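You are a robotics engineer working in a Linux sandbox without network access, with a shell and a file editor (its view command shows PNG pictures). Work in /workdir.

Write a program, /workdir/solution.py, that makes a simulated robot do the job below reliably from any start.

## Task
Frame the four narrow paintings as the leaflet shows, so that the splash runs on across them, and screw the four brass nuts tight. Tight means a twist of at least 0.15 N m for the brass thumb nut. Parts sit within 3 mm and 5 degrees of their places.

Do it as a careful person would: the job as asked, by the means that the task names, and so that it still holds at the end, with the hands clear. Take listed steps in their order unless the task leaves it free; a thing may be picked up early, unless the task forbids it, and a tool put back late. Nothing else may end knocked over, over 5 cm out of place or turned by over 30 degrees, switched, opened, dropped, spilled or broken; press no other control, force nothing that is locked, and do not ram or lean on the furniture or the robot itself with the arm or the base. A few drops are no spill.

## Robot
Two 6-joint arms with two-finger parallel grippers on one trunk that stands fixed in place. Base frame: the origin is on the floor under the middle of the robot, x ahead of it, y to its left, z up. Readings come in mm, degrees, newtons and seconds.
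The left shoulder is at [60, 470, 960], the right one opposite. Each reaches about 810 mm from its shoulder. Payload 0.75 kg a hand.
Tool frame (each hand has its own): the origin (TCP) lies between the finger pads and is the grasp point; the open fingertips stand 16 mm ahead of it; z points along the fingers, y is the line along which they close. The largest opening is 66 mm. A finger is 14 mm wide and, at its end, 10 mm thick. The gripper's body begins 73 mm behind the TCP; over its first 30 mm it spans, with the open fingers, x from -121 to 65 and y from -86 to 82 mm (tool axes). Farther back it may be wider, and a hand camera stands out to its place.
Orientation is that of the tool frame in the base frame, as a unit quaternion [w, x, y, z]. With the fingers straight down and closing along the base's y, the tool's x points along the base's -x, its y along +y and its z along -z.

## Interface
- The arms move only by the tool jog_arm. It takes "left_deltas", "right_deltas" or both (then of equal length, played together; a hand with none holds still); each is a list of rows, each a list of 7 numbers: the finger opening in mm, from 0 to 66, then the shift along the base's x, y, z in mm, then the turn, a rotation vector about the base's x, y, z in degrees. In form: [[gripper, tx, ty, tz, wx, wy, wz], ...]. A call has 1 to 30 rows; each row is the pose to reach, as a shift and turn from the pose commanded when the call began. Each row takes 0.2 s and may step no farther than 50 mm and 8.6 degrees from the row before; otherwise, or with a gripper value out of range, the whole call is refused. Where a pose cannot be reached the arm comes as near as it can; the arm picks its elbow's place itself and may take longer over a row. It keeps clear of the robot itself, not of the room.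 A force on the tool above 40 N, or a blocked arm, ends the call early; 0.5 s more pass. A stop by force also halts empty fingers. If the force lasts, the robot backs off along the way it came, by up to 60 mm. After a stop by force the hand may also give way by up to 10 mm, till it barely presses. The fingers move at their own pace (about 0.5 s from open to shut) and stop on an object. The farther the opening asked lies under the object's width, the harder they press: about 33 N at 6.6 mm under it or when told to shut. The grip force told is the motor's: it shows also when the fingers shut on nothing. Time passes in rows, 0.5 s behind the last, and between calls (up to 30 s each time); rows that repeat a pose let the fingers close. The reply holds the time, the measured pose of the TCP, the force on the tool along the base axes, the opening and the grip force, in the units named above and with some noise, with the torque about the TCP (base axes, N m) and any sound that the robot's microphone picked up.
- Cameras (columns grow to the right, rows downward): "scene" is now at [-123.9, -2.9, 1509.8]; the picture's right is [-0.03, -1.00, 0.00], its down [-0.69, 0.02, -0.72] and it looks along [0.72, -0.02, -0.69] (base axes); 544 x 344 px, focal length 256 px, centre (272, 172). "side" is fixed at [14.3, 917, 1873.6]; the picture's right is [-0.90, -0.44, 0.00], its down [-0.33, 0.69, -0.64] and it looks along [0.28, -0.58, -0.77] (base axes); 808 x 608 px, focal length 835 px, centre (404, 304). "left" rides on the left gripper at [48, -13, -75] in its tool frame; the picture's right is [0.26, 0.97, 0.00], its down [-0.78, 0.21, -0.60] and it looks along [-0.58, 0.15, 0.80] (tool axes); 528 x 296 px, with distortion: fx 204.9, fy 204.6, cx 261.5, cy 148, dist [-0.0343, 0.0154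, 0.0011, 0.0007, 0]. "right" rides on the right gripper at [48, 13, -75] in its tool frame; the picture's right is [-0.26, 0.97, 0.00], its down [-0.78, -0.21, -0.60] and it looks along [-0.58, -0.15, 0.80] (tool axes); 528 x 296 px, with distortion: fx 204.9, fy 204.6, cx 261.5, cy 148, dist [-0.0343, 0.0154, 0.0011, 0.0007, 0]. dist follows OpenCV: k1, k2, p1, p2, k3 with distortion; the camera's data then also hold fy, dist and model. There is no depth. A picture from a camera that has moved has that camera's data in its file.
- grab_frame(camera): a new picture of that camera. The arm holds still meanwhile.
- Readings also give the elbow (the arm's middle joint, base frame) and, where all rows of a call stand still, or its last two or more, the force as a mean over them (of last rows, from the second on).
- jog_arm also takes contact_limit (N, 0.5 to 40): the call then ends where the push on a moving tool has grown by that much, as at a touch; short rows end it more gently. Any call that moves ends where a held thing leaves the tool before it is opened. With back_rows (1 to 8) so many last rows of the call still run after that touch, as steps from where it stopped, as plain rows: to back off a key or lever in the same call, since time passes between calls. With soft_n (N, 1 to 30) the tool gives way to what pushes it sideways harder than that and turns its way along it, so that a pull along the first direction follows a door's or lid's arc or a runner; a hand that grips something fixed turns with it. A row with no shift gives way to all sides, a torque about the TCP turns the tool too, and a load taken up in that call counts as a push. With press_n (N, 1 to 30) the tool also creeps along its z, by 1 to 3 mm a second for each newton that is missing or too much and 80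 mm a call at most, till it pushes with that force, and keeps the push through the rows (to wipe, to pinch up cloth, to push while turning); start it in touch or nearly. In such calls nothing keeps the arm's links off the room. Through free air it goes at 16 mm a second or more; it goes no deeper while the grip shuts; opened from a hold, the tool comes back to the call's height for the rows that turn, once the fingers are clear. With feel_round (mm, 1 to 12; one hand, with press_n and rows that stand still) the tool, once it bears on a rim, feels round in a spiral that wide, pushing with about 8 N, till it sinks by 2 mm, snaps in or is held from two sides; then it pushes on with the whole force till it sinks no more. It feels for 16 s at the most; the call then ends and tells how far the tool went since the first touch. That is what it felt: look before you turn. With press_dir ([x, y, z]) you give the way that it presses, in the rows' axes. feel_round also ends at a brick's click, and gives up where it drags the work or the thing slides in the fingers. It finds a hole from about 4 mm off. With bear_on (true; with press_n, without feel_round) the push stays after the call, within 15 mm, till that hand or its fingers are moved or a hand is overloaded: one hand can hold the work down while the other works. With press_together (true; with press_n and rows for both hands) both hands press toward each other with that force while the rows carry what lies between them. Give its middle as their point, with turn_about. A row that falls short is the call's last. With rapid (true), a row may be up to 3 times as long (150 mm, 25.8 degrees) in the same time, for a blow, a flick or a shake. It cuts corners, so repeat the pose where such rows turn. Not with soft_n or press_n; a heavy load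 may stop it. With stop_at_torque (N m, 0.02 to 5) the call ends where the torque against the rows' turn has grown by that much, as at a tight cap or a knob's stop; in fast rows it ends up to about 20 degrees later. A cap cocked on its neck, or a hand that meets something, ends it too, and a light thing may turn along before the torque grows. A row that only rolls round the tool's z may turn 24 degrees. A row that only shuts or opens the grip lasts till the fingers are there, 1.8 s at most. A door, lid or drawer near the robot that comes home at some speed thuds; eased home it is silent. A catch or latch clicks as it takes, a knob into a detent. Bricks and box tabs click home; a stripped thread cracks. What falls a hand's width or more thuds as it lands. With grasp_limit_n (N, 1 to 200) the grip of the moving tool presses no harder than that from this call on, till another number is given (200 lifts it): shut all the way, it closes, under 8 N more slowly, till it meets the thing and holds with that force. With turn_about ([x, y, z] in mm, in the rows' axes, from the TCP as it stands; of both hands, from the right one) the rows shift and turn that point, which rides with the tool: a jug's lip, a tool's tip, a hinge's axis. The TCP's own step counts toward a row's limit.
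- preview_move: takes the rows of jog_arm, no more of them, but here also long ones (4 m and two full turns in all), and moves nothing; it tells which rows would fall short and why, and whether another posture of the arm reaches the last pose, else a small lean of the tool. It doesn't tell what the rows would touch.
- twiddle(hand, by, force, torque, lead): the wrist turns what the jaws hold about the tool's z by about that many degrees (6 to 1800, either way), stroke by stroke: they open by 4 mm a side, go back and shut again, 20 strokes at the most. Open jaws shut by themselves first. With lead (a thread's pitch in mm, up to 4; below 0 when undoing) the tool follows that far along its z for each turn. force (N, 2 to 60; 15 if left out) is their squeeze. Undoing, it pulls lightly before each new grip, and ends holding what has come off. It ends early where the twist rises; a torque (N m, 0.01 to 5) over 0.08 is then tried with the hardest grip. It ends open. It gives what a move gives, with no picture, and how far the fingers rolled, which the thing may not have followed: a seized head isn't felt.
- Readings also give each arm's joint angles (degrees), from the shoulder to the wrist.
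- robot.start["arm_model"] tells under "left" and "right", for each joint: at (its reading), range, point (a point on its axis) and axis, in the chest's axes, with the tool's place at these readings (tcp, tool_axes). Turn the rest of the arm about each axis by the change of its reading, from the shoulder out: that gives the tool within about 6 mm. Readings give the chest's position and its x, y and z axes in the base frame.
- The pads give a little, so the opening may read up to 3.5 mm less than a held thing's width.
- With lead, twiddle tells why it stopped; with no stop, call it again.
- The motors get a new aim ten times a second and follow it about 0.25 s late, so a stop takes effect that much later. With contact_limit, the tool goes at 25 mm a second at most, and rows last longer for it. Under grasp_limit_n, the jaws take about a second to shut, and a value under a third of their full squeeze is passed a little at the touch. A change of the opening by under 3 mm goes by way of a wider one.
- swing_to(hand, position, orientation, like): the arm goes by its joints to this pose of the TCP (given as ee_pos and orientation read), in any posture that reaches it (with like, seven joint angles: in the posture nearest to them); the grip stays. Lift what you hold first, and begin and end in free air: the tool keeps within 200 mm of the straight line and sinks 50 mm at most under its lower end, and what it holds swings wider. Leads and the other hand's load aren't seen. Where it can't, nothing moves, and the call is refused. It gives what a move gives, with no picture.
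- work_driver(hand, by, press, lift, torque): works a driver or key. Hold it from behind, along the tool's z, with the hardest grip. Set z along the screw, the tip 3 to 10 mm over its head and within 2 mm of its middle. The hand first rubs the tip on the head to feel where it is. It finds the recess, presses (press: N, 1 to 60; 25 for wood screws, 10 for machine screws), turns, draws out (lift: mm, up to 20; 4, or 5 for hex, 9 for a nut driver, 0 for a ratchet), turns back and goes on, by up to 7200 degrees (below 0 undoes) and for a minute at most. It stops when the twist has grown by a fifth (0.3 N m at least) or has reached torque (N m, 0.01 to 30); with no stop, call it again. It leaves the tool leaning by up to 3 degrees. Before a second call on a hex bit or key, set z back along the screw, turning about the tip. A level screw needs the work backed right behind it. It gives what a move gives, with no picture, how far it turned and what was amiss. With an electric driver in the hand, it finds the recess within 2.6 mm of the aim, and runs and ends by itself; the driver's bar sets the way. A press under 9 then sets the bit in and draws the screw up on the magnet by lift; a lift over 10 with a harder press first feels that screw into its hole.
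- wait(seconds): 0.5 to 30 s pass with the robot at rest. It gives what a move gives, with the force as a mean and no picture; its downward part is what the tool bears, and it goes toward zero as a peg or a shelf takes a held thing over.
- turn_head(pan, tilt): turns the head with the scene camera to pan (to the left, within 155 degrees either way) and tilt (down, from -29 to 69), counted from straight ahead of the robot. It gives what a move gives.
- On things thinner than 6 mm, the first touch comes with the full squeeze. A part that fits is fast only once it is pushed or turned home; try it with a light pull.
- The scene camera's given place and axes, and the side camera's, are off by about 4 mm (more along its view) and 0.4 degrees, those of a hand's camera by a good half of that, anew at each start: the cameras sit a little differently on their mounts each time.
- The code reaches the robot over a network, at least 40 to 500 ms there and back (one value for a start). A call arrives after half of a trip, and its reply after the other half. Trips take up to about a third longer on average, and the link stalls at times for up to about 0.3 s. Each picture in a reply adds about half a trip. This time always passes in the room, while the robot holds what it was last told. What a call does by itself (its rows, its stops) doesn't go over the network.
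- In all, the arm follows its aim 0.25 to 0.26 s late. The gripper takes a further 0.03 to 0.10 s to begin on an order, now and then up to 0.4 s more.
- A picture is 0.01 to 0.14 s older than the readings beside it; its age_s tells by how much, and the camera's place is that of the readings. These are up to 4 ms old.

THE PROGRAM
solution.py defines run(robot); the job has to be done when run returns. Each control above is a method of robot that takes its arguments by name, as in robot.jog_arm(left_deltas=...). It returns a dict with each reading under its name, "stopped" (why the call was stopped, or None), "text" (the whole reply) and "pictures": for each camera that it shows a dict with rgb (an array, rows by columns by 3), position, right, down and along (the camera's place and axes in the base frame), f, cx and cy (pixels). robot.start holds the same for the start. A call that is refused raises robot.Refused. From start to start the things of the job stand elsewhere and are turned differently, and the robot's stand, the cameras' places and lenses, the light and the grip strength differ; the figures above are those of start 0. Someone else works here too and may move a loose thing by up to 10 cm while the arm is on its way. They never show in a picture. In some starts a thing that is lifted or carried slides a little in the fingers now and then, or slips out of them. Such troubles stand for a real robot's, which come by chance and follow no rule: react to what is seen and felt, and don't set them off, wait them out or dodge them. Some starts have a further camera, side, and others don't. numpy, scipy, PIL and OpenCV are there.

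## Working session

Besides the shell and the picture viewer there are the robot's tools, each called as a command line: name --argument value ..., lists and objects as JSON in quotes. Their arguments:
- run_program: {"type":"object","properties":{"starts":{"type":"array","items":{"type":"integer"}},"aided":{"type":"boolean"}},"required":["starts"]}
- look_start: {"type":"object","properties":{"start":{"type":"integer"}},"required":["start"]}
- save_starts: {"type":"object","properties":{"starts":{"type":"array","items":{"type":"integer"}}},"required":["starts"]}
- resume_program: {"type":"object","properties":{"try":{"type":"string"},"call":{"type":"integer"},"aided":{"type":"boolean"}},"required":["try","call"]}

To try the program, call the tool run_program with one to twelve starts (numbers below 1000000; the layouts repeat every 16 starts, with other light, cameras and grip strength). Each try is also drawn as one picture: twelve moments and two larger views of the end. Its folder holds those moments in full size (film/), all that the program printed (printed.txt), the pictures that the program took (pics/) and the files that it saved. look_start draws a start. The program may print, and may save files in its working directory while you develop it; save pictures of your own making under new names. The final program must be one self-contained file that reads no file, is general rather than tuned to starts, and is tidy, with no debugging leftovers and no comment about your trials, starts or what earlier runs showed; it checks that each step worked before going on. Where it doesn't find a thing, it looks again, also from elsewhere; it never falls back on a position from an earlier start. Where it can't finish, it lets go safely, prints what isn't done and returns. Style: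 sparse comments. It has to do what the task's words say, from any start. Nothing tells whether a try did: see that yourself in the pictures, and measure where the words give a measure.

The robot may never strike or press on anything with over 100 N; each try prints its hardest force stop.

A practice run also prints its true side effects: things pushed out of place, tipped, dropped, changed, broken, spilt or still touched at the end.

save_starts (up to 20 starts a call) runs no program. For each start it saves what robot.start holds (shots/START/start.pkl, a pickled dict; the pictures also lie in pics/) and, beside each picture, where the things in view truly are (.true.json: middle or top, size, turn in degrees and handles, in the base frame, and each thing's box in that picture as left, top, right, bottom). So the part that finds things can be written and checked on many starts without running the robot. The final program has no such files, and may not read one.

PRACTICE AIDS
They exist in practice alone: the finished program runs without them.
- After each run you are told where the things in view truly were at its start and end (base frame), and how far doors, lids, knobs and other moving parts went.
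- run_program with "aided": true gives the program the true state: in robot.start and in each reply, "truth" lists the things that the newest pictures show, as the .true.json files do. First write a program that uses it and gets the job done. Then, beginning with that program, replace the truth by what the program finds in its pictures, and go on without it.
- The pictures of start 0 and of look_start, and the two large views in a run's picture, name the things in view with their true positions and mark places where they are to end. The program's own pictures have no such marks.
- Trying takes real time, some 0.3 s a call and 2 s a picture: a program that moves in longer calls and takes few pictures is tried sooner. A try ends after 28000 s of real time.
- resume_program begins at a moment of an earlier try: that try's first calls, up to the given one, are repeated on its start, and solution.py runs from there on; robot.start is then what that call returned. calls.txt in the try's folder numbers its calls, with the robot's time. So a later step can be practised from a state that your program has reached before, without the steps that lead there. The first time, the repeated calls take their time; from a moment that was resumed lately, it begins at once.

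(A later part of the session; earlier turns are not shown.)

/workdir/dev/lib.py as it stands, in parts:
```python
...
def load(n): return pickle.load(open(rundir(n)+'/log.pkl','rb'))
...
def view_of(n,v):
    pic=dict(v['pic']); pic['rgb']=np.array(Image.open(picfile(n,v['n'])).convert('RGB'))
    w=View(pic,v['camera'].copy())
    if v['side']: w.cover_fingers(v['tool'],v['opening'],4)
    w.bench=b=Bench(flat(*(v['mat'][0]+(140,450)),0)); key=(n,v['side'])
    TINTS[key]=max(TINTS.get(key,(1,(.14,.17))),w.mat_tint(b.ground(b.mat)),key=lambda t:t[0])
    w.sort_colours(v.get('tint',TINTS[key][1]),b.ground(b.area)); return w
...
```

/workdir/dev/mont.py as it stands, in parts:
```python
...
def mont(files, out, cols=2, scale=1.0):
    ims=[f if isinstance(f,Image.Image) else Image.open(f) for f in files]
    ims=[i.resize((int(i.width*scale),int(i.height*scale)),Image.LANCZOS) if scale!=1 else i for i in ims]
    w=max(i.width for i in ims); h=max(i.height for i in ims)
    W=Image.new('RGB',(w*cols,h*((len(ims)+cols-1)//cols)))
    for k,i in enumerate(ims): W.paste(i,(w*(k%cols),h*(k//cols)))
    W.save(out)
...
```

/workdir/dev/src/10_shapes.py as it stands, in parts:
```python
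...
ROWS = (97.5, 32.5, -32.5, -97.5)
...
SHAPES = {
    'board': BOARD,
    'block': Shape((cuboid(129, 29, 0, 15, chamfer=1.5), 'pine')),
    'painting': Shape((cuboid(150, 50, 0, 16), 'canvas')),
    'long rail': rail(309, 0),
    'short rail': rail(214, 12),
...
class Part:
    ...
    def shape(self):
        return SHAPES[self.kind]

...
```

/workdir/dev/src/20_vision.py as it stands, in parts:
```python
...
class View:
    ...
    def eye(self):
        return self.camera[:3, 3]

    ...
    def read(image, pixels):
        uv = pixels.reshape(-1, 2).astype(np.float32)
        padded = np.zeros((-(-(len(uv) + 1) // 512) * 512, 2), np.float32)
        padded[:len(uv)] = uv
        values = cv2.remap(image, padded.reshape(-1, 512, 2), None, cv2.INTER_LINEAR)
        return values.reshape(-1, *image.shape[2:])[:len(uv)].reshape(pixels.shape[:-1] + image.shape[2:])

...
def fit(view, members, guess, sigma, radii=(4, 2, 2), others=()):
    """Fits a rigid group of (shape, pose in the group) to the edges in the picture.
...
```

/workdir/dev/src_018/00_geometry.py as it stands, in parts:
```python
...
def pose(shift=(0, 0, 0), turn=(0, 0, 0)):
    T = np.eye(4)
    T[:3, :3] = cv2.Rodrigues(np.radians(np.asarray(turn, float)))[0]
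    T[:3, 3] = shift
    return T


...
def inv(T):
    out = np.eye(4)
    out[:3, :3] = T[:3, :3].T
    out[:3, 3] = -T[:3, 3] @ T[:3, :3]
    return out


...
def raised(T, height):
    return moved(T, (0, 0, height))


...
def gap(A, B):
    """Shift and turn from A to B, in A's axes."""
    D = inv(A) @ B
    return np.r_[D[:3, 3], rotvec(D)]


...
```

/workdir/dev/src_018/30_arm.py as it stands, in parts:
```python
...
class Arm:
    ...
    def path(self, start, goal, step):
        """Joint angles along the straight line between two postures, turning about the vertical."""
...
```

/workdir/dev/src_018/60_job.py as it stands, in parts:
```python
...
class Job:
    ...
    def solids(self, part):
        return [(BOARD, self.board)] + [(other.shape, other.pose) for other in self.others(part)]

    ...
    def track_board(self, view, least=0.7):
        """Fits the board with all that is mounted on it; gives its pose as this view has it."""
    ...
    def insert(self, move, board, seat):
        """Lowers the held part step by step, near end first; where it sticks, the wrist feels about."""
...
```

```bash
cd /workdir; cat dev/src/60_job.py
```

```text
# ---------------------------------------------------------------- the job

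PAINTING_SEAT, RAIL_TOP = 9, PLATE + 24
STEPS = ([('block', flat(0, y, PLATE), None) for y in ROWS]
         + [('painting', flat(0, ROWS[k], PAINTING_SEAT), k) for k in (3, 2, 1, 0)]
         + [('long rail', flat(x, 0, PLATE, 90), None) for x in (-97, 97)]
         + [('short rail', flat(0, y, PLATE), None) for y in (144.5, -144.5)]
         + [('nut', flat(x, y, RAIL_TOP), None) for x, y in STUDS])
NUT_ON_STUD, STROKE = 5, 326
ASIDE = [(0, 0), (0, 0), (2, 0), (-2, 0), (0, 2), (0, -2)]
NUT_GRASP = flat(0, 0, NUT_ON_STUD + 15.7) @ DOWN


@dataclass
class Joint:
    """How a part goes onto its pegs, block or studs."""
    entry: float  # how far above its seat it first meets them
    reach: float  # from its middle to where it meets them
    lead: float  # how much lower the near end goes in
    home: float  # how far above its seat it may be let go
    slack: float  # and how much more where it sticks

    @property
    def ends(self):
        return np.array([(-self.reach, 0, 0), (self.reach, 0, 0)])


JOINTS = {'block': Joint(11, 40, 0, 2.5, 1.5), 'painting': Joint(12, 65, 0, 3, 1.5),
          'long rail': Joint(33, 144.5, 11, 3, 5), 'short rail': Joint(21, 97, 11, 3, 5),
          'nut': Joint(9, 1, 0, NUT_ON_STUD + 0.5, 2)}


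class Job:
    def __init__(self, robot):
        self.robot = robot
        self.arms = [Arm(robot, side) for side in ('left', 'right')]
        self.board = None
        self.bench = Bench(flat(450, 0, 0))
        self.parts = []
        self.tints = {}
        self.move = None

    # ------------------------------------------------------------ looking

    def sorted_colours(self, view, camera):
        seen = view.mat_tint(self.bench.ground(self.bench.mat))
        self.tints[camera] = max(self.tints.get(camera, (1, (0.14, 0.17))), seen, key=lambda t: t[0])
        view.sort_colours(self.tints[camera][1], self.bench.ground(self.bench.area))
        return view

    def look(self, arm, margin=4):
        return self.sorted_colours(arm.look(margin), arm.side)

    def overview(self):
        return self.sorted_colours(View(self.robot.grab_frame(camera='scene')['pictures']['scene']), 'scene')

    def find_board(self, view):
        places = grid(np.arange(300, 620, 15), span(300, 15), [MAT_TOP], np.arange(-90, 90, 10))
        best = places[rate(view, 'board', places, 18).argmax()]
        place, score = climb(view, 'board', best, [(6, 4), (3, 2), (1.5, 1)], 7)
        found = fit(view, [(BOARD, np.eye(4))], flat(*place), [5, 5, 0.1, 0.01, 0.01, 2], (2, 2))
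        if score < 0.5 or found.match < 0.4:
            raise Trouble('the backboard was not found')
        return levelled(found.pose)

    def calibrate(self, arm):
        calibration, count = Calibration(arm, self.board), 0
        arm.move(flat(400, 430 * arm.sign, 900, -60 * arm.sign) @ DOWN)
        calibration.add_fingers(self.look(arm, margin=None))
        for yaw, lean, distance in SIGHTINGS:
            target = apply(self.board, (0, 40 * arm.sign, 0))
            T = sighting(arm, target, yaw * arm.sign, (lean[0] * arm.sign, lean[1]), distance)
            if arm.reaches(T):
                arm.move(T)
                count += calibration.add_board(self.look(arm), first=not count)
        if count < 4 or calibration.spread > 2:
            raise Trouble(f'the {arm.side} arm could not be calibrated')
        arm.move(arm.rest)

    def prepare(self):
        for arm in self.arms:
            arm.swing(arm.rest)
        self.robot.turn_head(pan=0, tilt=50)
        self.board = self.find_board(self.overview())
        self.bench = Bench(self.board)
        for arm in self.arms:
            self.calibrate(arm)

    def survey(self):
        """Finds all parts that are not known to lie on the frame."""
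        for arm in self.arms:
            self.park(arm)
        view = self.overview()
        self.parts = [part for part in self.parts if part.state not in ('loose', 'lost')]
        counts = {kind: count - sum(part.kind == kind for part in self.parts) for kind, count in COUNTS.items()}
        new = [Part(kind, T) for kind, T in self.bench.detect(view, counts, self.bench.area, [('board', self.board)])]
        paintings = [part for part in new if part.kind == 'painting']
        misfits = [panel_misfit(view, part.pose) for part in paintings]
        panels = set(range(4)) - {part.panel for part in self.parts}
        order = min(itertools.permutations(panels, len(paintings)),
                    key=lambda order: sum(misfit[k].min() for misfit, k in zip(misfits, order)))
        for part, misfit, panel in zip(paintings, misfits, order):
            part.panel, part.pose = panel, part.pose @ flat(0, 0, 0, 180 * misfit[panel].argmin())
        self.parts += new

    def others(self, part):
        return [other for other in self.parts if other is not part]

    def solids(self, part):
        return [(BOARD, self.board)] + [(other.shape, other.pose) for other in self.others(part)]

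    def shift_board(self, T):
        for part in self.parts:
            if part.state in ('staged', 'mounted'):
                part.pose = T @ inv(self.board) @ part.pose
        self.board = T

    def fit_frame(self, view, guess, doubt):
        members = [(BOARD, np.eye(4))] + [(p.on_board, inv(self.board) @ p.pose) for p in self.parts if p.state == 'mounted']
        hiding = [(p.shape, p.pose) for p in self.parts if p.state != 'mounted']
        return fit(view, members, guess, [doubt, doubt, 1, 0.25, 0.25, 0.3 * doubt], (6, 4, 2, 2), hiding)

    def track_board(self, view, least=0.7):
        """Fits the board with all that is mounted on it; gives its pose as this view has it."""
        offsets = sorted(grid(span(6, 6), span(6, 6), span(2, 2)), key=np.linalg.norm)
        found = best_fit(self.fit_frame(view, self.board @ flat(x, y, 0, yaw), 2) for x, y, yaw in offsets)
        if found.match < least:
            raise Trouble('the frame is not where it was')
        self.shift_board(flat(*found.pose[:2, 3], MAT_TOP, yaw_of(found.pose)))
        return found.pose

    def locate(self, part, view):
        """Finds the part in a hand's picture, near where it was thought to be."""
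        if part.state == 'staged' and self.confirm(part, view, part.pose):
            return
        taken = [(other.kind, other.pose) for other in self.others(part) if other.state == part.state]
        for radius in (25, 120):
            area = part.pose[:2, 3] + [[-radius], [radius]]
            level = part.pose[2, 3] if part.state == 'staged' else None
            for _, T in self.bench.detect(view, {part.kind: 1}, area, taken, level):
                if self.confirm(part, view, T @ flat(0, 0, 0, 180 * (T[:3, 0] @ part.pose[:3, 0] < 0))):
                    return
        part.state = 'lost'
        raise Trouble(f'a {part.kind} is not where it was')

    def confirm(self, part, view, guess):
        found = best_fit(self.bench.refine(view, part.kind, guess @ pose((x, y, 0)), self.solids(part))
                         for x, y in ((0, 0), (-6, 0), (6, 0), (0, -4), (0, 4)))
        good = found.match > 0.7 and found.ends > 0.5 and found.seen > 30
        if good:
            part.pose = found.pose
        return good

    def find_held(self, move, view):
        """Corrects the grasp by what the hand's camera sees of the held part."""
        part, arm = move.part, move.arm
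        pinch = pose(apply(move.grasp, (3.6, 0, 10)))
        guess, sigma = arm.tool @ inv(move.grasp) @ pinch, [3, 0.3, 2, 1, 3, 0.5]
        slides = [(0, 0, 0), (-5, 0, 0), (5, 0, 0), (0, -5, 0), (0, 0, 4), (0, 0, -4), (-10, 0, 0), (10, 0, 0)]
        found = best_fit(fit(view, [(part.shape, inv(pinch))], guess @ pose((x, 0, z), (0, pitch, 0)), sigma, (10, 6, 4, 2, 2))
                         for x, z, pitch in slides)
        if found.match > 0.6:
            move.grasp = pinch @ inv(found.pose) @ arm.tool
        part.pose = arm.tool @ inv(move.grasp)

    def check_seat(self, arm, part, seat, lift=0):
        """Looks whether the part lies at its seat, or so much above it."""
        self.travel(arm, lookout(arm, part, arm.tool))
        view, ends = self.look(arm), JOINTS[part.kind].ends
        goal = raised(self.track_board(view) @ seat, lift)
        sigma = [1, 1, 4, 1, 1, 0.01] if part.kind == 'nut' else [2, 2, 4, 1, 3, 1]
        found = best_fit(fit(view, [(part.on_board, np.eye(4))], goal @ pose((0, 0, z), (0, pitch, 0)), sigma, (6, 4, 2, 2),
                             self.solids(part)) for z, pitch in ((0, 0), (6, 3), (6, -3), (12, 0), (16, 6), (16, -6)))
        part.pose = found.pose
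        note('put', gap(goal, found.pose).round(1), 'm%.2f' % found.match)
        return found.match > 0.6 and (abs(apply(inv(goal) @ found.pose, ends) - ends) < (3, 3, 4.5)).all()

    # ------------------------------------------------------------ moving

    def travel(self, arm, goal):
        """Up, across above everything, and down to the goal."""
        for other in self.arms:
            if other is not arm and goal is not arm.rest:
                self.park(other)
        top = max([self.board[2, 3] + BOARD.height]
                  + [part.pose[2, 3] + part.shape.height for part in self.parts if part.state != 'held'])
        height = top + 14 + (self.move.grasp[2, 3] if self.move else 25)
        ends = [raised(T, max(0, height - T[2, 3])) for T in (arm.tool, goal)]
        limit = self.bench.origin[0, 3] + 170
        across = np.linalg.norm((ends[0] - ends[1])[:2, 3]) > 60
        inside = [moved(T, (limit - T[0, 3], 0, 0)) for T in ends if across and T[0, 3] > limit + 30]
        stops = [arm.within_reach(T) for T in (ends[0], *inside, ends[1])] + [goal]
        stops = [B for A, B in zip([arm.tool] + stops, stops) if not np.allclose(A, B, atol=1e-3)]
        if stops:
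            arm.move(*stops)

    def park(self, arm):
        if np.linalg.norm((arm.tool - arm.rest)[:3, 3]) > 30:
            self.travel(arm, arm.rest)

    def planner(self, part):
        return Planner(self.arms, self.bench, self.board, part, self.others(part))

    def plan(self, parts, seat):
        seat = self.board @ seat
        moves = [move for part in parts if not self.aslant(part) and (move := self.planner(part).direct(part.pose, seat))]
        if not moves or min(move.cost for move in moves) > 9:
            planners = map(self.planner, parts)
            moves += itertools.islice(filter(None, (p.by_stage(seat, p.stages()) for p in planners)), 1)
        if not moves:
            raise Trouble(f'no {parts[0].kind} can be reached')
        return min(moves, key=lambda move: move.cost)

    def aslant(self, part):
        """A nut on the mat's edge has to be set down and taken anew."""
        return part.kind == 'nut' and part.state == 'loose' and -11 < self.bench.inside_mat([part.pose[:3, 3]])[0] < 4

    def fetch(self, parts, seat):
        """Picks up one of the parts."""
        move = self.plan(parts, seat)
        part = move.part
        for _ in range(3):
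            move.arm.grip = 66
            self.travel(move.arm, lookout(move.arm, part, move.taking))
            self.locate(part, self.look(move.arm))
            move = self.plan([part], seat)
            arm, planner = move.arm, self.planner(part)
            openings = [min(66, part.shape.width + extra) for extra in (18, 13, 8, 5)]
            arm.grip = max(openings, key=lambda opening: min(planner.room(move.taking[None], opening)[0], 2.5))
            self.travel(arm, raised(move.taking, 32))
            if self.confirm(part, self.look(arm), part.pose):
                break
        else:
            raise Trouble(f'a {part.kind} could not be made out')
        arm.move(raised(move.taking, 20), move.taking)
        arm.set_grip(0)
        if not -4.5 < arm.opening - part.shape.width < 1.5:
            raise Trouble(f'a {part.kind} was not gripped well')
        slip = gap(move.taking, arm.tool)
        move.grasp = move.grasp @ pose(slip[:3] * (1, 0, 1), slip[3:] * (0, 1, 0))
        move.origin = (part.state, arm.tool @ inv(move.grasp))
        part.state, self.move = 'held', move

    def release(self, arm):
        self.move = None
        arm.set_grip(min(66, max(arm.grip, arm.opening + 5)))
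        arm.move(arm.within_reach(raised(arm.tool, 21)))
        arm.grip = 66

    def put(self, move):
        """Sets the held part on its seat or stage and lets go; tells whether it lies there."""
        arm, part = move.arm, move.part
        seat = inv(self.board) @ move.goal
        self.travel(arm, raised(move.goal, JOINTS[part.kind].entry * move.final + 30) @ move.grasp)
        view = self.look(arm)
        self.find_held(move, view)
        board = self.track_board(view)
        if move.final:
            self.insert(move, board, seat)
        else:
            arm.move(raised(board @ seat, 4) @ move.grasp)
            arm.move(raised(board @ seat, -2) @ move.grasp, step=8)
        part.pose, part.state = self.board @ seat, 'staged'
        self.release(arm)
        return move.final and self.check_seat(arm, part, seat, NUT_ON_STUD * (part.kind == 'nut'))

    def insert(self, move, board, seat):
        """Lowers the held part step by step, near end first; where it sticks, the wrist feels about."""
        arm, part, joint = move.arm, move.part, JOINTS[move.part.kind]

        def at(heights, aside=(0, 0)):
            pitch = np.degrees((heights[0] - heights[1]) / (2 * joint.reach))
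            return board @ seat @ pose((*aside, np.mean(heights)), (0, pitch, 0)) @ move.grasp

        def watch():
            nonlocal board
            view = self.look(arm)
            self.find_held(move, view)
            found = self.fit_frame(view, board, 1)
            board = found.pose if found.match > 0.86 else board
            self.shift_board(flat(*board[:2, 3], MAT_TOP, yaw_of(board)))
            E = apply(inv(board @ seat) @ part.pose, joint.ends) - joint.ends
            note('>', ' '.join('%.1f' % v for v in (*E[0], *E[1, 1:])), 'm%.2f' % found.match)
            return apply(inv(board @ seat) @ part.pose, joint.ends)[:, 2]

        tilt = np.array([0, joint.lead])
        arm.move(at(joint.entry + 4 + tilt))
        watch()
        heights, stuck = joint.entry + 3 + tilt, 0
        arm.settle(at(heights), apply(inv(move.grasp), joint.ends[:1]), 0.7)
        for _ in range(20):
            seeking = heights[0] > joint.entry - 3.5
            if stuck:
                high = (heights > heights.max() - 3) | seeking
                start = min(heights[0], joint.entry + 1) + 2.5 + tilt if seeking else heights + 2.5 * high
                goal, aside = np.minimum(start - 7.5 * high, heights), np.array(ASIDE[stuck - 1]) * seeking
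                on_stud = not seeking and heights[1] > joint.entry - 3.5
                arm.move(at(start, aside))
                arm.feel(at(start, aside), at(goal, aside), 0.5 if on_stud and joint.lead else 2,
                         0 if seeking and joint.lead else min(1, 45 * (1 + stuck * on_stud) / joint.reach))
            else:
                goal = heights[0] - 10 + tilt if seeking else np.minimum(heights, max(heights.max() - 11, -2))
                goal = np.maximum(goal, joint.home - 5)
                arm.move(at(goal), step=4)
            note('w' if stuck else 'd')
            heights = watch()
            if heights.max() < joint.home + joint.slack * min(stuck, 1):
                return
            lag = heights - goal
            stuck = stuck + 1 if (lag[0] if seeking else lag.max()) > 3 + (not stuck) else 0
            if stuck > len(ASIDE):
                break
        raise Trouble(f'a {part.kind} does not go in')

    # ------------------------------------------------------------ the nuts

    def plumb(self, seat):
        """The arm for turning the nut at this seat, and how far it is from reaching it."""
        lack = lambda arm: arm.stretch(self.board @ seat @ NUT_GRASP) - (REACH - 5)
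        arm = min(self.arms, key=lack)
        return arm, lack(arm)

    def bring_in_reach(self, seat):
        """Pushes the frame round from the other side till the seat is in reach from straight above."""
        side = -np.sign(seat[1, 3])
        arm = self.arms[int(side < 0)]
        at = lambda out: self.board @ flat(80, side * (162 + out), 28, -90 * side) @ DOWN
        for push in range(8):
            lack = self.plumb(seat)[1]
            if lack < 0:
                break
            if not push:
                arm.grip = 4
                self.travel(arm, raised(at(12), 45))
                self.track_board(self.look(arm))
                arm.move(at(12))
            depth = min(lack + 3, 9)
            arm.move(at(-depth), step=4)
            self.shift_board(self.board @ flat(0, -0.65 * depth * side, 0, -0.25 * depth * side))
            self.track_board(self.look(arm))
        if push:
            arm.move(at(8), raised(at(8), 40))
        if lack >= 0:
            raise Trouble('a stud is out of reach')

    def screw(self, nut, seat):
        """Turns the nut down in long strokes, till a slow turn meets the twist that is asked for."""
        self.bring_in_reach(seat)
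        arm = self.plumb(seat)[0]
        back = STROKE / 2 * arm.sign
        grasp = NUT_GRASP @ flat(0, 0, 0, arm.sign * (arm.joints(self.board @ seat @ NUT_GRASP)[5] - back))
        arm.grip = 40
        self.travel(arm, raised(self.board @ seat, 45) @ grasp)
        tool = self.track_board(self.look(arm)) @ seat @ grasp
        arm.move(raised(tool, 20), tool)
        arm.settle(tool, np.zeros((1, 3)), 0.7)
        twists, resists, tight = [0.17, 0.19, 0.22], False, False
        for _ in range(16):
            arm.roll(back, 23, openings=(29, 0))
            if abs(arm.opening - 20) > 2.5:
                raise Trouble('a nut was not gripped well')
            if resists:
                tight, resists = not arm.roll(back - 40 * arm.sign, 2, stop_at_torque=twists[-1]), False
                twists = twists[:-1] or twists
            else:
                resists = not arm.roll(-back, 20, stop_at_torque=0.1)
            if tight:
                break
        self.release(arm)
        arm.move(arm.within_reach(raised(arm.tool, 30)))
        arm.swing(arm.tool)
        if not (tight and self.check_seat(arm, nut, seat)):
            raise Trouble('a nut did not get tight')

    # ------------------------------------------------------------ step by step

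    def mount(self, kind, seat, panel):
        if kind == 'nut':
            self.bring_in_reach(seat)
        for _ in range(4):
            parts = [part for part in self.parts if (part.kind, part.panel) == (kind, panel) and part.state != 'mounted']
            if not parts:
                raise Trouble(f'a {kind} was not found')
            self.fetch([part for part in parts if part.state == 'staged'] or parts, seat)
            move = self.move
            if self.put(move):
                move.part.pose, move.part.state = self.board @ seat, 'mounted'
                if kind == 'nut':
                    self.screw(move.part, seat)
                return
        raise Trouble(f'a {kind} does not stay in its place')

    def let_go(self):
        """Lays a held part back where it was taken, and takes the hands away."""
        move = self.move
        if move and move.arm.opening > move.part.shape.width - 5:
            state, T = move.origin
            self.travel(move.arm, raised(T, 5) @ move.grasp)
            move.arm.move(raised(T, -2) @ move.grasp, step=8)
            move.part.pose, move.part.state = T, state
        elif move:
            move.part.state = 'lost'
        for arm in self.arms:
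            if np.linalg.norm((arm.tool - arm.rest)[:3, 3]) > 30:
                self.release(arm)
                self.park(arm)
                arm.swing(arm.rest)

    def do(self, step):
        for attempts_left in (3, 2, 1, 0):
            try:
                return self.mount(*step)
            except (Trouble, self.robot.Refused) as trouble:
                note('TROUBLE', trouble)
                self.let_go()
                if not attempts_left:
                    raise
                self.survey()
```

```bash
cd /workdir; cat dev/hooks.py dev/p_a.py dev/ck.sh dev/s.sh dev/n.sh dev/ed.py dev/lib.py dev/t_ck.py
```

```text
# ======== dev hooks (not part of the final program)
import pickle, time, traceback
np.set_printoptions(precision=2, suppress=True, linewidth=200)
LOG = []
def note(*a):
    with open('notes.txt', 'a') as f: print('[%d %.0f]' % (SPY.n, SPY.t), *a, file=f)
class Spy:
    def __init__(s, robot): s.robot, s.start, s.Refused, s.n, s.t, s.truth, s.pic = robot, robot.start, robot.Refused, 0, 0, {}, None
    def __getattr__(s, name):
        def call(**kw):
            r = getattr(s.robot, name)(**kw); s.n += 1; s.t = r.get('time', s.t)
            if name == 'grab_frame': s.pic = r['pictures'][kw['camera']]; s.truth = r.get('truth')
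            else: LOG.append((s.n, name, kw, {k: v for k, v in r.items() if k not in ('pictures', 'truth')}))
            if r.get('stopped') and 'torque grew' not in r['stopped'] or 'out of reach' in r.get('text', ''): note('STOP', name, r.get('stopped') or r['text'][:150].replace('\n', ' '))
            return r
        return call
def wrap(owner, name, after):
    old = owner[name] if isinstance(owner, dict) else getattr(owner, name)
    def new(*a, **k):
        r = old(*a, **k); after(r, *a, **k); return r
    owner.__setitem__(name, new) if isinstance(owner, dict) else setattr(owner, name, new)
VIEWS = []
def keep(view, job, arm=None, margin=4):
    view.n = SPY.n
    VIEWS.append(dict(n=SPY.n, pic={k: v for k, v in SPY.pic.items() if k != 'rgb'}, camera=view.camera.copy(), truth=SPY.truth, side=arm and arm.side,
                      tool=arm and arm.tool, opening=arm and arm.opening, q=arm and arm.q, mat=job.bench.mat, tint=job.tints[arm.side if arm else 'scene'][1], board=job.board, tag=getattr(job, 'tag', None),
                      parts=[(p.kind, p.pose.copy(), p.state) for p in getattr(job, 'parts', [])]))
wrap(Job, 'look', keep); wrap(Job, 'overview', keep)
FITS = []
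QUIET = [0]
def keepfit(r, view, members, guess, sigma, radii=None, others=()):
    names = {id(v): k for k, v in SHAPES.items()}
    FITS.append(dict(n=SPY.n, members=[(names.get(id(s), 'tip'), p) for s, p in members], guess=guess, sigma=sigma, radii=radii, pose=r.pose, camera=view.camera.copy(),
                     others=[(names.get(id(s), 'tip'), p) for s, p in others], match=r.match, seen=r.seen))
    note('  fit', names.get(id(members[0][0]), 'tip'), 'm %.2f e %.2f n %d' % (r.match, r.ends, r.seen), 'd', gap(guess, r.pose).round(1), 'sd', (np.diag(np.linalg.inv(r.information + np.diag(1 / np.square(sigma)))) ** .5).round(1))
wrap(globals(), 'fit', keepfit)
wrap(Job, 'calibrate', lambda r, job, arm: note('cal', arm.side, arm.error))
wrap(Calibration, 'add', lambda r, c, t: note('  spread %.2f' % c.spread))
MOVES = []
wrap(Arm, 'move', lambda r, arm, *p, **k: MOVES.append(dict(n=SPY.n, side=arm.side, goal=p[-1], got=arm.tool, want=arm.joints(p[-1]), q=arm.q)))
def desc(m):
    G = m.grasp; tip = apply(G, [(3.6, 0, 15.7)])[0]
    return '%s %s%s p%d o%d r%d c%.0f at %s' % (m.part.kind, m.arm.side, '' if m.final else '>(%d,%d,%d,%d)' % (*m.goal[:3, 3], yaw_of(m.goal)), round(tilt_of(G)), abs(tip[0]), m.roll, m.cost, m.part.pose[:3, 3].round())
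wrap(Job, 'plan', lambda m, *a: note('plan', desc(m)))
def truth_line(arm):
    T = SPY.grab_frame(camera=arm.side).get('truth'); T = T['things'] if isinstance(T, dict) else T or []
    near = sorted((t for t in T if 'nut' in t['name']), key=lambda t: np.linalg.norm(np.array(t['centre']) - arm.tool[:3, 3]))[:1]
    VIEWS.append(dict(n=SPY.n, pic={k: v for k, v in SPY.pic.items() if k != 'rgb'}, camera=arm.camera_at(arm.q, arm.error), truth=SPY.truth, side=arm.side, tool=arm.tool, opening=arm.opening, q=arm.q, mat=VIEWS[-1]['mat'], tint=VIEWS[-1]['tint'], board=None, parts=[]))
    return ' '.join('%s y%d t%d' % (np.array(t['centre']).astype(int), t['yaw'], t['tilt']) for t in near + [t for t in T if 'board' in t['name']])
def rolled_note(r, arm, angle, step, **k):
    tq = arm.reply[arm.side + '_wrist_torque']; F = arm.reply[arm.side + '_contact_force']
    if 'stop_at_torque' in k: note('roll', k['stop_at_torque'], 'free' if r else 'STOPPED', 'j6 %.0f op %.1f tq %.2f F' % (arm.q[5], arm.opening, tq[2]), np.round(F), arm.tool[:3, 3].round(1), truth_line(arm) if 'stop_at_torque' in k and not r else '')
wrap(Arm, 'roll', rolled_note)
def save(job, name):
    robot, job.robot = job.robot, None
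    for a in job.arms: a.robot = None
    state = dict(job.__dict__, arms=[dict(a.__dict__, reply=None) for a in job.arms], parts=[p.__dict__ for p in job.parts], bench=job.bench.origin)
    pickle.dump(state, open('ck_%s.pkl' % name, 'wb')); note('CHECKPOINT', name, 'call', SPY.n)
    job.robot = robot
    for a in job.arms: a.robot = robot
def restore(robot, file):
    job = Job(robot); state = pickle.load(open(file, 'rb'))
    for a, d in zip(job.arms, state.pop('arms')): a.__dict__.update(d); a.robot = robot
    job.parts = [Part(**d) for d in state.pop('parts')]
    job.__dict__.update(state); job.robot = robot
    job.bench = Bench(job.bench)
    return job
def dev_run(robot, body):
    global SPY
    SPY = Spy(robot); t = time.time()
    try: body(SPY)
    except Exception: note(traceback.format_exc()); print(traceback.format_exc()[-80:])
    finally:
        pickle.dump(dict(log=LOG, views=VIEWS, fits=FITS, moves=MOVES), open('log.pkl', 'wb'))
        print('calls', SPY.n, 'sim %.0f real %.0f' % (SPY.t, time.time() - t))
import os
CK = eval(open('/workdir/dev/ck.txt').read())
def body(robot):
    if CK: job = restore(robot, '/workdir/runs/%s/ck_%d.pkl' % CK[:2])
    else: job = Job(robot); job.prepare(); job.survey(); save(job, 0)
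    for n, step in list(enumerate(STEPS))[CK[1] if CK else 0:CK[2] if CK else 16]:
        job.do(step); save(job, n + 1)
    for arm in job.arms: job.park(arm)
    job.overview()
def run(robot): dev_run(robot, body)
#!/bin/bash
# ck.sh body.py run from to : dev build that restores that checkpoint
cd /workdir; dev/build.sh $1 >/dev/null
if [ -n "$2" ]; then python - "$@" <<'P'
import sys,base64
s=open('solution.py').read(); _,_,run,a,b=sys.argv
s=s.replace("eval(open('/workdir/dev/ck.txt').read())",repr((run,int(a),int(b))))
s=s.replace("pickle.load(open(file, 'rb'))","pickle.loads(__import__('base64').b64decode(%r))"%base64.b64encode(open('runs/%s/ck_%s.pkl'%(run,a),'rb').read()))
open('solution.py','w').write(s)
P
grep "CHECKPOINT $3 " runs/$2/notes.txt; head -3 runs/$2/calls.txt | cut -c1-100
else sed -i "s|eval(open('/workdir/dev/ck.txt').read())|None|" solution.py; fi
#!/bin/bash
# s.sh run [width] : one line per move
/workdir/dev/n.sh $1 " fit \|spread\|CHECK\|cal \|free j6" | awk '/ plan /{if(p==0){printf "\n%s", substr($0,1,52)}; p=1; next}{p=0; $1="";$2=""; printf " |%s", $0}' | sed 's/  */ /g; s/plan //; s/-0\.\( \|\]\)/0\1/g; s/\.\( \|\]\)/\1/g; s/| \([dw]\) | >/|\1/g; s/| >/|/g; s/ m\(0\.9[0-9]\|1\.00\)//g; s/-0\.0/0/g; s/\.0\b//g' | cut -c1-${2:-330}; echo
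#!/bin/bash
# n.sh run [pattern to drop]
grep -v "^ *File\|~~\|^    \|${2:-xxxx}" /workdir/runs/$1/notes.txt | sed 's/  */ /g; s/\[ /[/g; s/ \]/]/g' | cut -c1-150
def edit(file,*pairs):
    file='/workdir/dev/'+file; s=open(file).read()
    for a,b in pairs:
        assert a in s,(file,a)
        s=s.replace(a,b)
    open(file,'w').write(s)
def between(file,a,b,new):
    file='/workdir/dev/'+file; s=open(file).read(); i=s.index(a); j=s.index(b,i) if b else len(s)
    open(file,'w').write(s[:i]+new+s[j:])
import glob,pickle,json,sys,os
from PIL import Image
exec(''.join(open(f).read() for f in sorted(glob.glob('/workdir/dev/src/*.py'))))
np.set_printoptions(precision=2,suppress=True,linewidth=200)
sys.path.insert(0,'/workdir/dev'); from mont import mont
KIND={'frame backboard':'board','mounting block':'block','narrow painting':'painting','long frame rail':'long rail','short frame rail':'short rail','brass thumb nut':'nut'}
def rundir(n): return '/workdir/runs/%03d_start%d'%n
def load(n): return pickle.load(open(rundir(n)+'/log.pkl','rb'))
TINTS={}
def view_of(n,v):
    pic=dict(v['pic']); pic['rgb']=np.array(Image.open(picfile(n,v['n'])).convert('RGB'))
    w=View(pic,v['camera'].copy())
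    if v['side']: w.cover_fingers(v['tool'],v['opening'],4)
    w.bench=b=Bench(flat(*(v['mat'][0]+(140,450)),0)); key=(n,v['side'])
    TINTS[key]=max(TINTS.get(key,(1,(.14,.17))),w.mat_tint(b.ground(b.mat)),key=lambda t:t[0])
    w.sort_colours(v.get('tint',TINTS[key][1]),b.ground(b.area)); return w
def draw(w,items,scale=2,gamma=.8):
    a=cv2.resize((255*(w.rgb/255)**gamma).astype(np.uint8),None,fx=scale,fy=scale,interpolation=cv2.INTER_CUBIC)
    for kind,T,col in items:
        sh=SHAPES.get(kind,FINGERTIP)
        for k,e in sh.outline(apply(inv(T),w.eye)):
            P=apply(T,e[:,:3])
            for u in w.project(P[w.sees(P)]): cv2.circle(a,tuple(int(x) for x in np.round((u+.5)*scale-.5)),0 if scale<2 else 1,col,-1)
    return Image.fromarray(a)
def things(s):
    th={}
    for f in glob.glob(f'/workdir/shots/{s%16}/pics/*.true.json'):
        for t in json.load(open(f))['things']: th[(t['name'],tuple(t['centre']))]=t
    return list(th.values())
def true_parts(s,board):
    T=things(s); b=[t for t in T if 'board' in t['name']][0]['centre']; out=[]
    for t in T:
        k=KIND[t['name']]
        out.append((k,board@flat(t['centre'][0]-b[0],t['centre'][1]-b[1],t['centre'][2]-t['size'][2]/2-746 if not t['tilt'] else t['centre'][2]-SHAPES[k].height/2-746,t['yaw']+90*(k in('painting','board'))),t['tilt']))
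    return out
RUNS10=[(10,s) for s in (19,22,23,24,27,29)]
class Ax:
    C=dict(k=(0,0,0),c=(0,190,190),y=(200,170,0),r=(255,0,0),m=(255,0,255),b=(0,0,255),g=(0,160,0))
    def __init__(s,xr,yr,w=520,h=400,step=(.2,.2)):
        s.a=np.full((h,w,3),255,np.uint8); s.xr,s.yr,s.w,s.h=xr,yr,w,h
        for x in np.arange(np.ceil(xr[0]/step[0])*step[0],xr[1],step[0]): u=s.uv(x,0)[0]; cv2.line(s.a,(u,0),(u,h),(215,)*3); cv2.putText(s.a,'%g'%round(x,3),(u,h-3),0,.35,(0,0,0))
        for y in np.arange(np.ceil(yr[0]/step[1])*step[1],yr[1],step[1]): v=s.uv(0,y)[1]; cv2.line(s.a,(0,v),(w,v),(215,)*3); cv2.putText(s.a,'%g'%round(y,3),(0,v),0,.35,(0,0,0))
    def uv(s,x,y): return int((x-s.xr[0])/(s.xr[1]-s.xr[0])*s.w),int((s.yr[1]-y)/(s.yr[1]-s.yr[0])*s.h)
    def plot(s,X,Y,c='k',r=1):
        for x,y in zip(X,Y): cv2.circle(s.a,s.uv(x,y),r,s.C[c],-1)
    def im(s): return Image.fromarray(s.a)

@functools.cache
def _pics(n):
    files=sorted((f for f in glob.glob(rundir(n)+'/pics/*.png') if not os.path.basename(f).startswith('000')),key=lambda f:int(os.path.basename(f).split('_')[0]))
    calls=[v['n'] for v in load(n)['views']]
    return dict(zip(calls,files[-len(calls):]))
def picfile(n,call): return _pics(n)[call]
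exec(open('/workdir/dev/lib.py').read())
class R: start=pickle.load(open('/workdir/shots/0/start.pkl','rb'))
def job_of(run,n):
    job=Job(R); state=pickle.load(open('/workdir/runs/%s/ck_%s.pkl'%(run,n),'rb'))
    for a,d in zip(job.arms,state.pop('arms')): a.__dict__.update(d)
    job.parts=[Part(**d) for d in state.pop('parts')]; job.__dict__.update(state); job.bench=Bench(job.bench); return job
def desc(m):
    G=m.grasp; tip=apply(G,[(3.6,0,15.7)])[0]
    return '%s%s p%d o%d r%d c%.0f'%(m.arm.side[0].upper(),'' if m.final else '>(%d,%d,%d,%d)'%(*m.goal[:3,3],yaw_of(m.goal)),round(tilt_of(G)),abs(tip[0]),m.roll,m.cost)
```

View /workdir/start0/pics/000_scene.png

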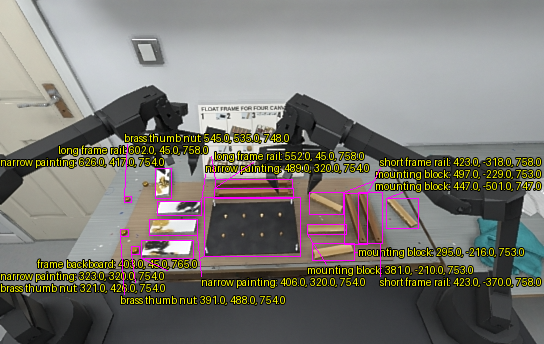

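```bash
cd /workdir; dev/s.sh 018_start43 260 | tail -32; ls runs; nproc; cat dev/tr.py dev/show.py
```

```text
[40 64] block left p28 o27 r0 c4 at [313 -160 | TROUBLE a block is not where it was
[47 80] block left p28 o27 r0 c4 at [312 -159 | -0.4 -0.1 15.7 -0.2 15.7 |d 0.6 -0.8 9.5 -0.6 9.5 |w -0.7 0.2 2.8 0.3 2.3 | put [1.3 -0.3 1.4 -0.4 2.3 0.1]
[67 116] block left p35 o27 r0 c7 at [385 -158 | 1 -1 16.1 -0.7 16.4 |d 0.6 -0.7 8.5 -0.6 8.9 |w 0.3 -0.5 2.2 0 2.6 | put [1.6 -0.1 1.3 0.1 2.3 0.1]
[90 153] block right p20 o27 r0 c4 at [550 -14 | -1.7 0 15.1 0 14.9 m0.89 |d 0.4 0.1 4.5 -0.2 4.5 |d 0.3 0.2 3.8 -0.1 3.3 |w 0.3 0.2 0.5 0 0.1 m0.87 | put [-0.4 -0.2 1.6 0 0.3 0.1]
[116 195] block right p0 o27 r0 c1 at [452 -15 | -1.9 -0.8 13.5 -0.6 12.8 |d 0.1 -0.3 4.2 -0.3 4.4 |d 0.2 0.2 1.1 0 1 | put [2 0.4 5 0.1 -3.5 0.2] m0.88
[138 222] block left p10 o27 r0 c1 at [402 2 | -0.5 0.4 15.6 0.5 15.1 m0.89 |d -0.7 -0.3 4.2 -0.4 4.1 |d -0.6 -0.6 2.2 -0.6 1.7 | put [1.4 -0.4 1.3 0.2 2.3 0]
[157 250] painting left p0 o37 r0 c1 at [407 3 | 0.6 -0.6 17.9 -0.7 17.7 |d -0.5 0.8 4.3 0.4 3.9 |d 0 -0.6 0.3 -0.9 0.8 | put [0.1 -0.8 1 -0.1 -0.6 -0.1]
[177 276] painting left p0 o37 r0 c1 at [571 3 | -0.4 1.2 15.9 0.4 15.4 |d -0.6 0.8 3.8 0.4 3.7 |d 0.1 -0.3 -0.1 -0.3 0.5 m0.87 | put [0.3 -0.3 0.8 -0.1 -0.4 0.2]
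[198 303] painting left p0 o37 r0 c1 at [321 3 | -0.9 0.7 16.7 0.4 15.1 |d 0.5 -0.4 9.3 0 9.9 |w -0.3 0.2 3.6 0.4 4 | put [-0.5 0.9 0.7 -0.1 -0.2 -0.5]
[222 340] painting left p0 o37 r0 c1 at [486 3 | -0.4 -0.2 13.5 -0.2 15.2 |d 1.2 -0.4 8.9 -0.6 10.1 |d 1.3 -0.5 8.8 -0.6 10 |w -0.4 0.5 3.8 0.6 3.8 | put [-0.5 0.6 0.9 0 0.2 0.2]
[243 372] long rail left p0 o114 r0 c2 at [552 | -0.3 -1.2 37.4 -2.4 48.5 |d -0.6 0.3 25.5 1.7 34.5 |d -0.1 0.6 23.5 1.4 20 |d 0.2 0 13 1.6 7.6 |d 0.1 0.2 1.8 1.2 1.5 | put [0.4 0.2 0 0.3 0.4 0.1]
[269 404] long rail left p10 o114 r0 c4 at [600 | -0.6 0.9 37.6 -1.1 51 |d 0.3 -0.8 26.7 -0.5 46.2 |d 0 0 27.5 2.8 37.7 |d 0 0.1 27.6 3 38.5 |w 0.1 -0.7 27.1 0.3 28.5 |d -0.7 -0.6 14.7 0.7 14.9 |d -0.3 -0.2 2.4 0.6 1.3 | put [-0.7 0.2 0.4 0 -0.1 -0.4]
[298 444] short rail right>(342,25,771,89) p0 o | -0.2 0.7 24.3 0.7 35.1 |d -0.5 -0.3 17.1 0.1 27.3 |d -0.1 -1 15.7 -1.1 16 |d -0.1 -1 5 -1.3 12.6 |w 3.2 -0.9 5.9 -2.6 8.8 m0.12 |d -0.1 1.2 -0.8 0.5 -0.1 | put [-0.3 -0.6 -0.2 0 -0.2 0]
[339 512] short rail right p0 o68 r0 c1 at [430 | -0.4 -0.7 25.1 -2.4 31.8 |d 1.3 -0.4 14.8 -0.4 25.5 |d 0.4 0 15.2 0 14.7 |d 0.2 -1.5 3.6 -0.6 4 |d 0.9 -0.5 -1.5 0.1 -0.5 | put [-1.3 -0.1 1.8 0 1 0.1]
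[367 551] nut left p0 o3 r0 c2 at [473 585 74 | 0.1 0.5 13 0.5 13 |d 1 0.9 5.4 0.9 5.4 | put [0.2 0 0.9 0 -3.2 0] m0.81 | roll 0.1 STOPPED j6 -54 op 19.8 tq -0.23 F [-2 2 -1] [509.2 238.7 797.5] [510 234 784] y85 t0 [407 93 765] y-92 t0 | roll 0.22 STOPPED j6 
[447 730] nut left>(343,0,771,-59) p0 o3 r0 c13 | -1.4 0.3 9.6 0.3 9.6 m0.88 |d 1.2 0.2 4.6 0.2 4.6 m0.87 | put [0.1 -0.2 0.6 0.1 -3.3 0] m0.83 | roll 0.1 STOPPED j6 -1 op 19.7 tq 03 F [2 2 -4] [493.7 -67.8 797.6] [493 -71 795] y-62 t1 [410 82 768] y-95 t1 | r
[518 908] nut left p0 o3 r0 c2 at [595 521 74 | -0.9 0.3 14.5 0.3 14.5 m0.76 |d 0.6 -0.1 7.7 -0.1 7.7 m0.76 |w 1 -0.5 5.1 -0.5 5.2 | put [0 0.4 3.2 -0.1 -3.2 0] m0.86 | roll 0.1 STOPPED j6 -56 op 19.7 tq -0.12 F [-1 1 0] [324.2 234.9 795] [517 213 784] y82 t0 
[569 1058] nut left p10 o0 r0 c3 at [541 232 | TROUBLE a nut is not where it was
[578 1072] nut left p0 o3 r0 c3 at [543 226 7 | TROUBLE a nut is not where it was
[587 1085] nut left p10 o0 r0 c3 at [543 226 | TROUBLE a nut is not where it was
[594 1096] nut left p10 o0 r0 c3 at [543 226 | TROUBLE a nut is not where it was | Traceback (most recent call last): | nut is not where it was | 

002_start0
003_start0
004_start0
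005_start1
006_start2
007_start0
008_start0
009_start0
009_start1
009_start2
010_start19
010_start22
010_start23
010_start24
010_start27
010_start29
011_start3
012_start3
013_start3
014_start3
015_start1
015_start3
016_start1
016_start3
017_start0
017_start1
017_start15
017_start3
018_start1
018_start13
018_start3
018_start36
018_start43
018_start8
019_start43
2
# tr.py run start a b [kind]: changes in the truth between views
exec(open('/workdir/dev/lib.py').read())
n=(int(sys.argv[1]),int(sys.argv[2])); L=load(n); a,b=int(sys.argv[3]),int(sys.argv[4]); last=None
for v in L['views']:
    T=v['truth']; T=T['things'] if isinstance(T,dict) else T or []
    T=[t for t in T if len(sys.argv)<6 or sys.argv[5] in t['name']]
    if last and a<=v['n']<=b:
        ch=[t for t in T if not any(u['name']==t['name'] and abs(np.array(u['centre'])-t['centre']).max()<2.5 and abs(u['tilt']-t['tilt'])<2 for u in last)]
        if ch: print(v['n'],(v['side'] or 's')[0],'; '.join('%s %d %d %d y%d t%d'%(KIND[t['name']],*t['centre'],t['yaw'],t['tilt']) for t in ch))
    last=T
# show.py run start call,call,... [scale] [cols] [raw]: pictures with the fits drawn in
exec(open('/workdir/dev/lib.py').read())
os.system('rm -f /workdir/pics/m.png'); n=(int(sys.argv[1]),int(sys.argv[2])); L=load(n); ims=[]
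scale=float(sys.argv[4]) if len(sys.argv)>4 else 1.5; cols=int(sys.argv[5]) if len(sys.argv)>5 else 2
for c in map(int,sys.argv[3].split(',')):
    v=min(L['views'],key=lambda v:abs(v['n']-c-.1)); c=v['n']; w=view_of(n,v); items=[]
    for i,f in enumerate(f for f in L['fits'] if f['n']==c):
        items+=[(k,f['pose']@p,[(255,0,0),(0,255,0),(0,0,255),(255,0,255)][i%4]) for k,p in f['members']]
    if not v['side'] and len(sys.argv)<=6: items+=[(k,T,(0,255,255)) for k,T,s in v['parts']]
    ims.append(draw(w,items if len(sys.argv)<=6 else [],scale))
os.system('rm -f /workdir/pics/m.png'); mont(ims,'/workdir/pics/m.png',cols)
```

```bash
cd /workdir; cat dev/t_put.py; grep -n "" runs/018_start43/notes.txt | sed -n '/^[0-9]*:\[4[0-7] /p' | cut -c1-140 | head -30
```

```text
exec(open('/workdir/dev/lib.py').read())
import re,collections
D=collections.defaultdict(list)
for d in sorted(glob.glob('/workdir/runs/01[78]_start*')):
    for l in open(d+'/notes.txt'):
        t=l.split('] ',1)[-1]
        if t.startswith('plan'): kind=' '.join(t.split()[1:3]).replace(' left','').replace(' right','').split('>')[0]
        if t.startswith('put ['): D[kind].append([float(x) for x in t[5:t.index(']')].split()])
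for k,v in D.items(): v=np.array(v); print(k,len(v),'mean',v.mean(0),'sd',v.std(0),'max',abs(v).max(0))
34:[40 64] CHECKPOINT 0 call 40
35:[40 64] plan block left p28 o27 r0 c4 at [ 313. -160.  746.]
36:[42 71]   fit block m 0.64 e 0.51 n 277 d [-1.6 -1.6 -0.4 -0.2  0.1  1.4] sd [0.7 0.3 0.8 0.5 0.3 0.3]
37:[42 71]   fit block m 0.67 e 0.90 n 268 d [-0.7 -2.3 -1.  -0.2  0.   0.7] sd [0.5 0.3 1.  0.5 0.3 0.3]
38:[42 71]   fit block m 0.63 e 0.58 n 278 d [-7.  -1.8 -0.1 -0.2  0.1  1.5] sd [0.7 0.3 0.8 0.5 0.3 0.3]
39:[42 71]   fit block m 0.66 e 0.55 n 277 d [-1.6  2.1 -0.5 -0.2  0.1  1.4] sd [0.7 0.3 0.8 0.5 0.3 0.3]
40:[42 71]   fit block m 0.62 e 0.48 n 277 d [-1.5 -5.4 -0.3 -0.2  0.   1.5] sd [0.8 0.3 0.8 0.5 0.3 0.3]
41:[42 71]   fit block m 0.64 e 0.53 n 277 d [-1.2 -1.7 -0.4 -0.2  0.   1. ] sd [0.7 0.3 0.8 0.5 0.3 0.3]
42:[42 71]   fit block m 0.64 e 0.90 n 268 d [-0.4 -2.5 -1.  -0.2 -0.   0.3] sd [0.5 0.3 1.  0.5 0.3 0.3]
43:[42 71]   fit block m 0.61 e 0.59 n 278 d [-6.8 -1.9 -0.1 -0.2  0.1  1.2] sd [0.7 0.3 0.8 0.5 0.3 0.3]
44:[42 71]   fit block m 0.63 e 0.50 n 277 d [-1.4  2.1 -0.4 -0.2  0.1  1.1] sd [0.8 0.3 0.8 0.5 0.3 0.3]
45:[42 71]   fit block m 0.64 e 0.50 n 277 d [-1.3 -5.6 -0.3 -0.1  0.   1. ] sd [0.8 0.3 0.8 0.5 0.3 0.3]
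46:[42 71] TROUBLE a block is not where it was
47:[47 80] plan block left p28 o27 r0 c4 at [ 312. -159.  746.]
```

```bash
cd /workdir; python dev/show.py 18 43 42 1.5 1 raw; cp pics/m.png pics/a.png; python dev/show.py 18 43 42 1.5 1; python -c "
import sys; sys.path.insert(0,'dev'); from mont import mont; from PIL import Image
mont([Image.open('pics/a.png').crop((150,0,650,300)),Image.open('pics/m.png').crop((150,0,650,300))],'pics/b.png',2)"
cat > dev/t_seat.py <<'E'
exec(open('/workdir/dev/t_ck.py').read())
import re
def note(*a): pass
rows=[]
for d in sorted(glob.glob('/workdir/runs/01[78]_start*')):
    n=tuple(map(int,re.findall(r'(\d+)_start(\d+)',d)[0])); L=load(n); V={v['n']:v for v in L['views']}
    calls=[int(l[1:].split()[0]) for l in open(d+'/notes.txt') if '] put [' in l]
    for c in calls:
        v=V[c]; job=Job(R); job.board=v['board']; job.parts=[Part(k,T,s) for k,T,s in v['parts']]
        for p in job.parts:
            if p.kind=='painting': p.panel=int(np.argmin([abs((inv(job.board)@p.pose)[1,3]-y) for y in ROWS]))
        st=[p for p in job.parts if p.state=='staged']
        if len(st)!=1: continue
        part=st[0]; w=view_of(n,v); seat=inv(job.board)@part.pose
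        try: goal=job.track_board(w)@seat
        except Trouble: print(n,c,'no frame'); continue
        if part.kind=='nut': goal=raised(goal,6)
        out=[]
        for z,pitch in ((0,0),(-9,0),(-5,4),(-5,-4)):
            g=goal@pose((0,0,z),(0,pitch*130/max(130,part.shape.length),0))
            f=fit(w,[(part.on_board,np.eye(4))],g,[1.2,1.2,0.8,.4,.4*130/max(130,part.shape.length),.6],(4,2,2),job.solids(part))
            out+=[f.match,f.ends,np.linalg.norm(gap(g,f.pose)[:2])]
        rows.append((part.kind,n,c,out))
pickle.dump(rows,open('/tmp/seat.pkl','wb'))
for k in SHAPES:
    a=np.array([r[3] for r in rows if r[0]==k])
    if len(a):
        print(k,len(a))
        for q in (0,10,50,90,100): print('  ',q,np.percentile(a,q,axis=0))
E
python dev/t_seat.py
```

```text
block 42
   0 [0.93 0.49 0.06 0.46 0.09 0.03 0.78 0.34 0.02 0.75 0.89 0.79]
   10 [0.96 0.69 0.09 0.47 0.1  0.07 0.8  0.48 0.06 0.78 0.9  0.92]
   50 [0.98 0.9  0.24 0.59 0.17 0.34 0.87 0.76 0.36 0.9  0.95 1.17]
   90 [1.   1.   1.51 0.82 0.22 1.65 0.9  0.88 1.8  0.99 1.   1.51]
   100 [1.   1.   2.03 0.82 0.26 1.96 0.92 0.89 2.15 1.   1.   1.61]
painting 40
   0 [0.84 0.33 0.15 0.42 0.65 0.42 0.41 0.57 0.13 0.76 0.86 0.23]
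   10 [0.97 0.86 0.24 0.43 0.67 0.95 0.42 0.65 0.51 0.79 0.9  0.37]
   50 [1.   1.   0.64 0.57 0.84 1.59 0.75 0.9  1.35 0.91 1.   0.7 ]
   90 [1.   1.   1.01 0.66 0.94 2.15 0.87 1.   2.27 1.   1.   1.39]
   100 [1.   1.   2.6  0.73 0.97 2.72 0.91 1.   2.99 1.   1.   3.01]
long rail 16
   0 [0.85 0.64 0.68 0.89 0.37 0.25 0.87 0.78 0.46 0.96 0.72 0.47]
   10 [0.91 0.81 0.76 0.92 0.41 0.32 0.91 0.93 0.87 0.98 0.73 0.49]
   50 [0.99 0.97 0.95 0.94 0.53 0.79 0.95 0.95 1.12 0.99 0.89 0.66]
   90 [0.99 0.99 1.3  0.94 0.58 1.31 0.96 0.96 1.51 1.   0.95 0.99]
   100 [1.   1.   1.7  0.97 0.58 1.56 0.97 0.96 1.72 1.   1.   1.23]
short rail 13
   0 [0.95 0.66 0.74 0.87 0.37 0.37 0.89 0.77 0.07 0.88 0.89 0.27]
   10 [0.96 0.79 0.8  0.88 0.38 0.47 0.92 0.79 0.41 0.91 0.95 0.37]
   50 [0.97 0.96 2.   0.95 0.42 1.29 0.95 0.94 1.46 0.96 0.96 0.9 ]
   90 [0.99 1.   2.18 0.96 0.87 1.91 0.96 0.98 2.58 0.97 0.98 2.17]
   100 [0.99 1.   2.26 0.96 0.94 2.41 0.96 0.98 2.63 0.98 1.   2.83]
nut 11
   0 [0.28 0.36 0.17 0.3  0.21 0.26 0.33 0.45 0.11 0.34 0.41 0.37]
   10 [0.58 0.69 0.28 0.41 0.24 0.43 0.65 0.69 0.72 0.77 0.91 0.85]
   50 [0.76 0.8  0.44 0.78 0.77 1.59 0.82 0.83 1.07 0.86 0.94 1.92]
   90 [0.86 0.96 0.74 0.95 0.98 2.89 0.93 0.98 1.47 0.9  0.99 2.18]
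   100 [0.89 0.98 0.74 1.   1.   2.92 0.93 0.99 2.1  0.95 0.99 2.77]
```

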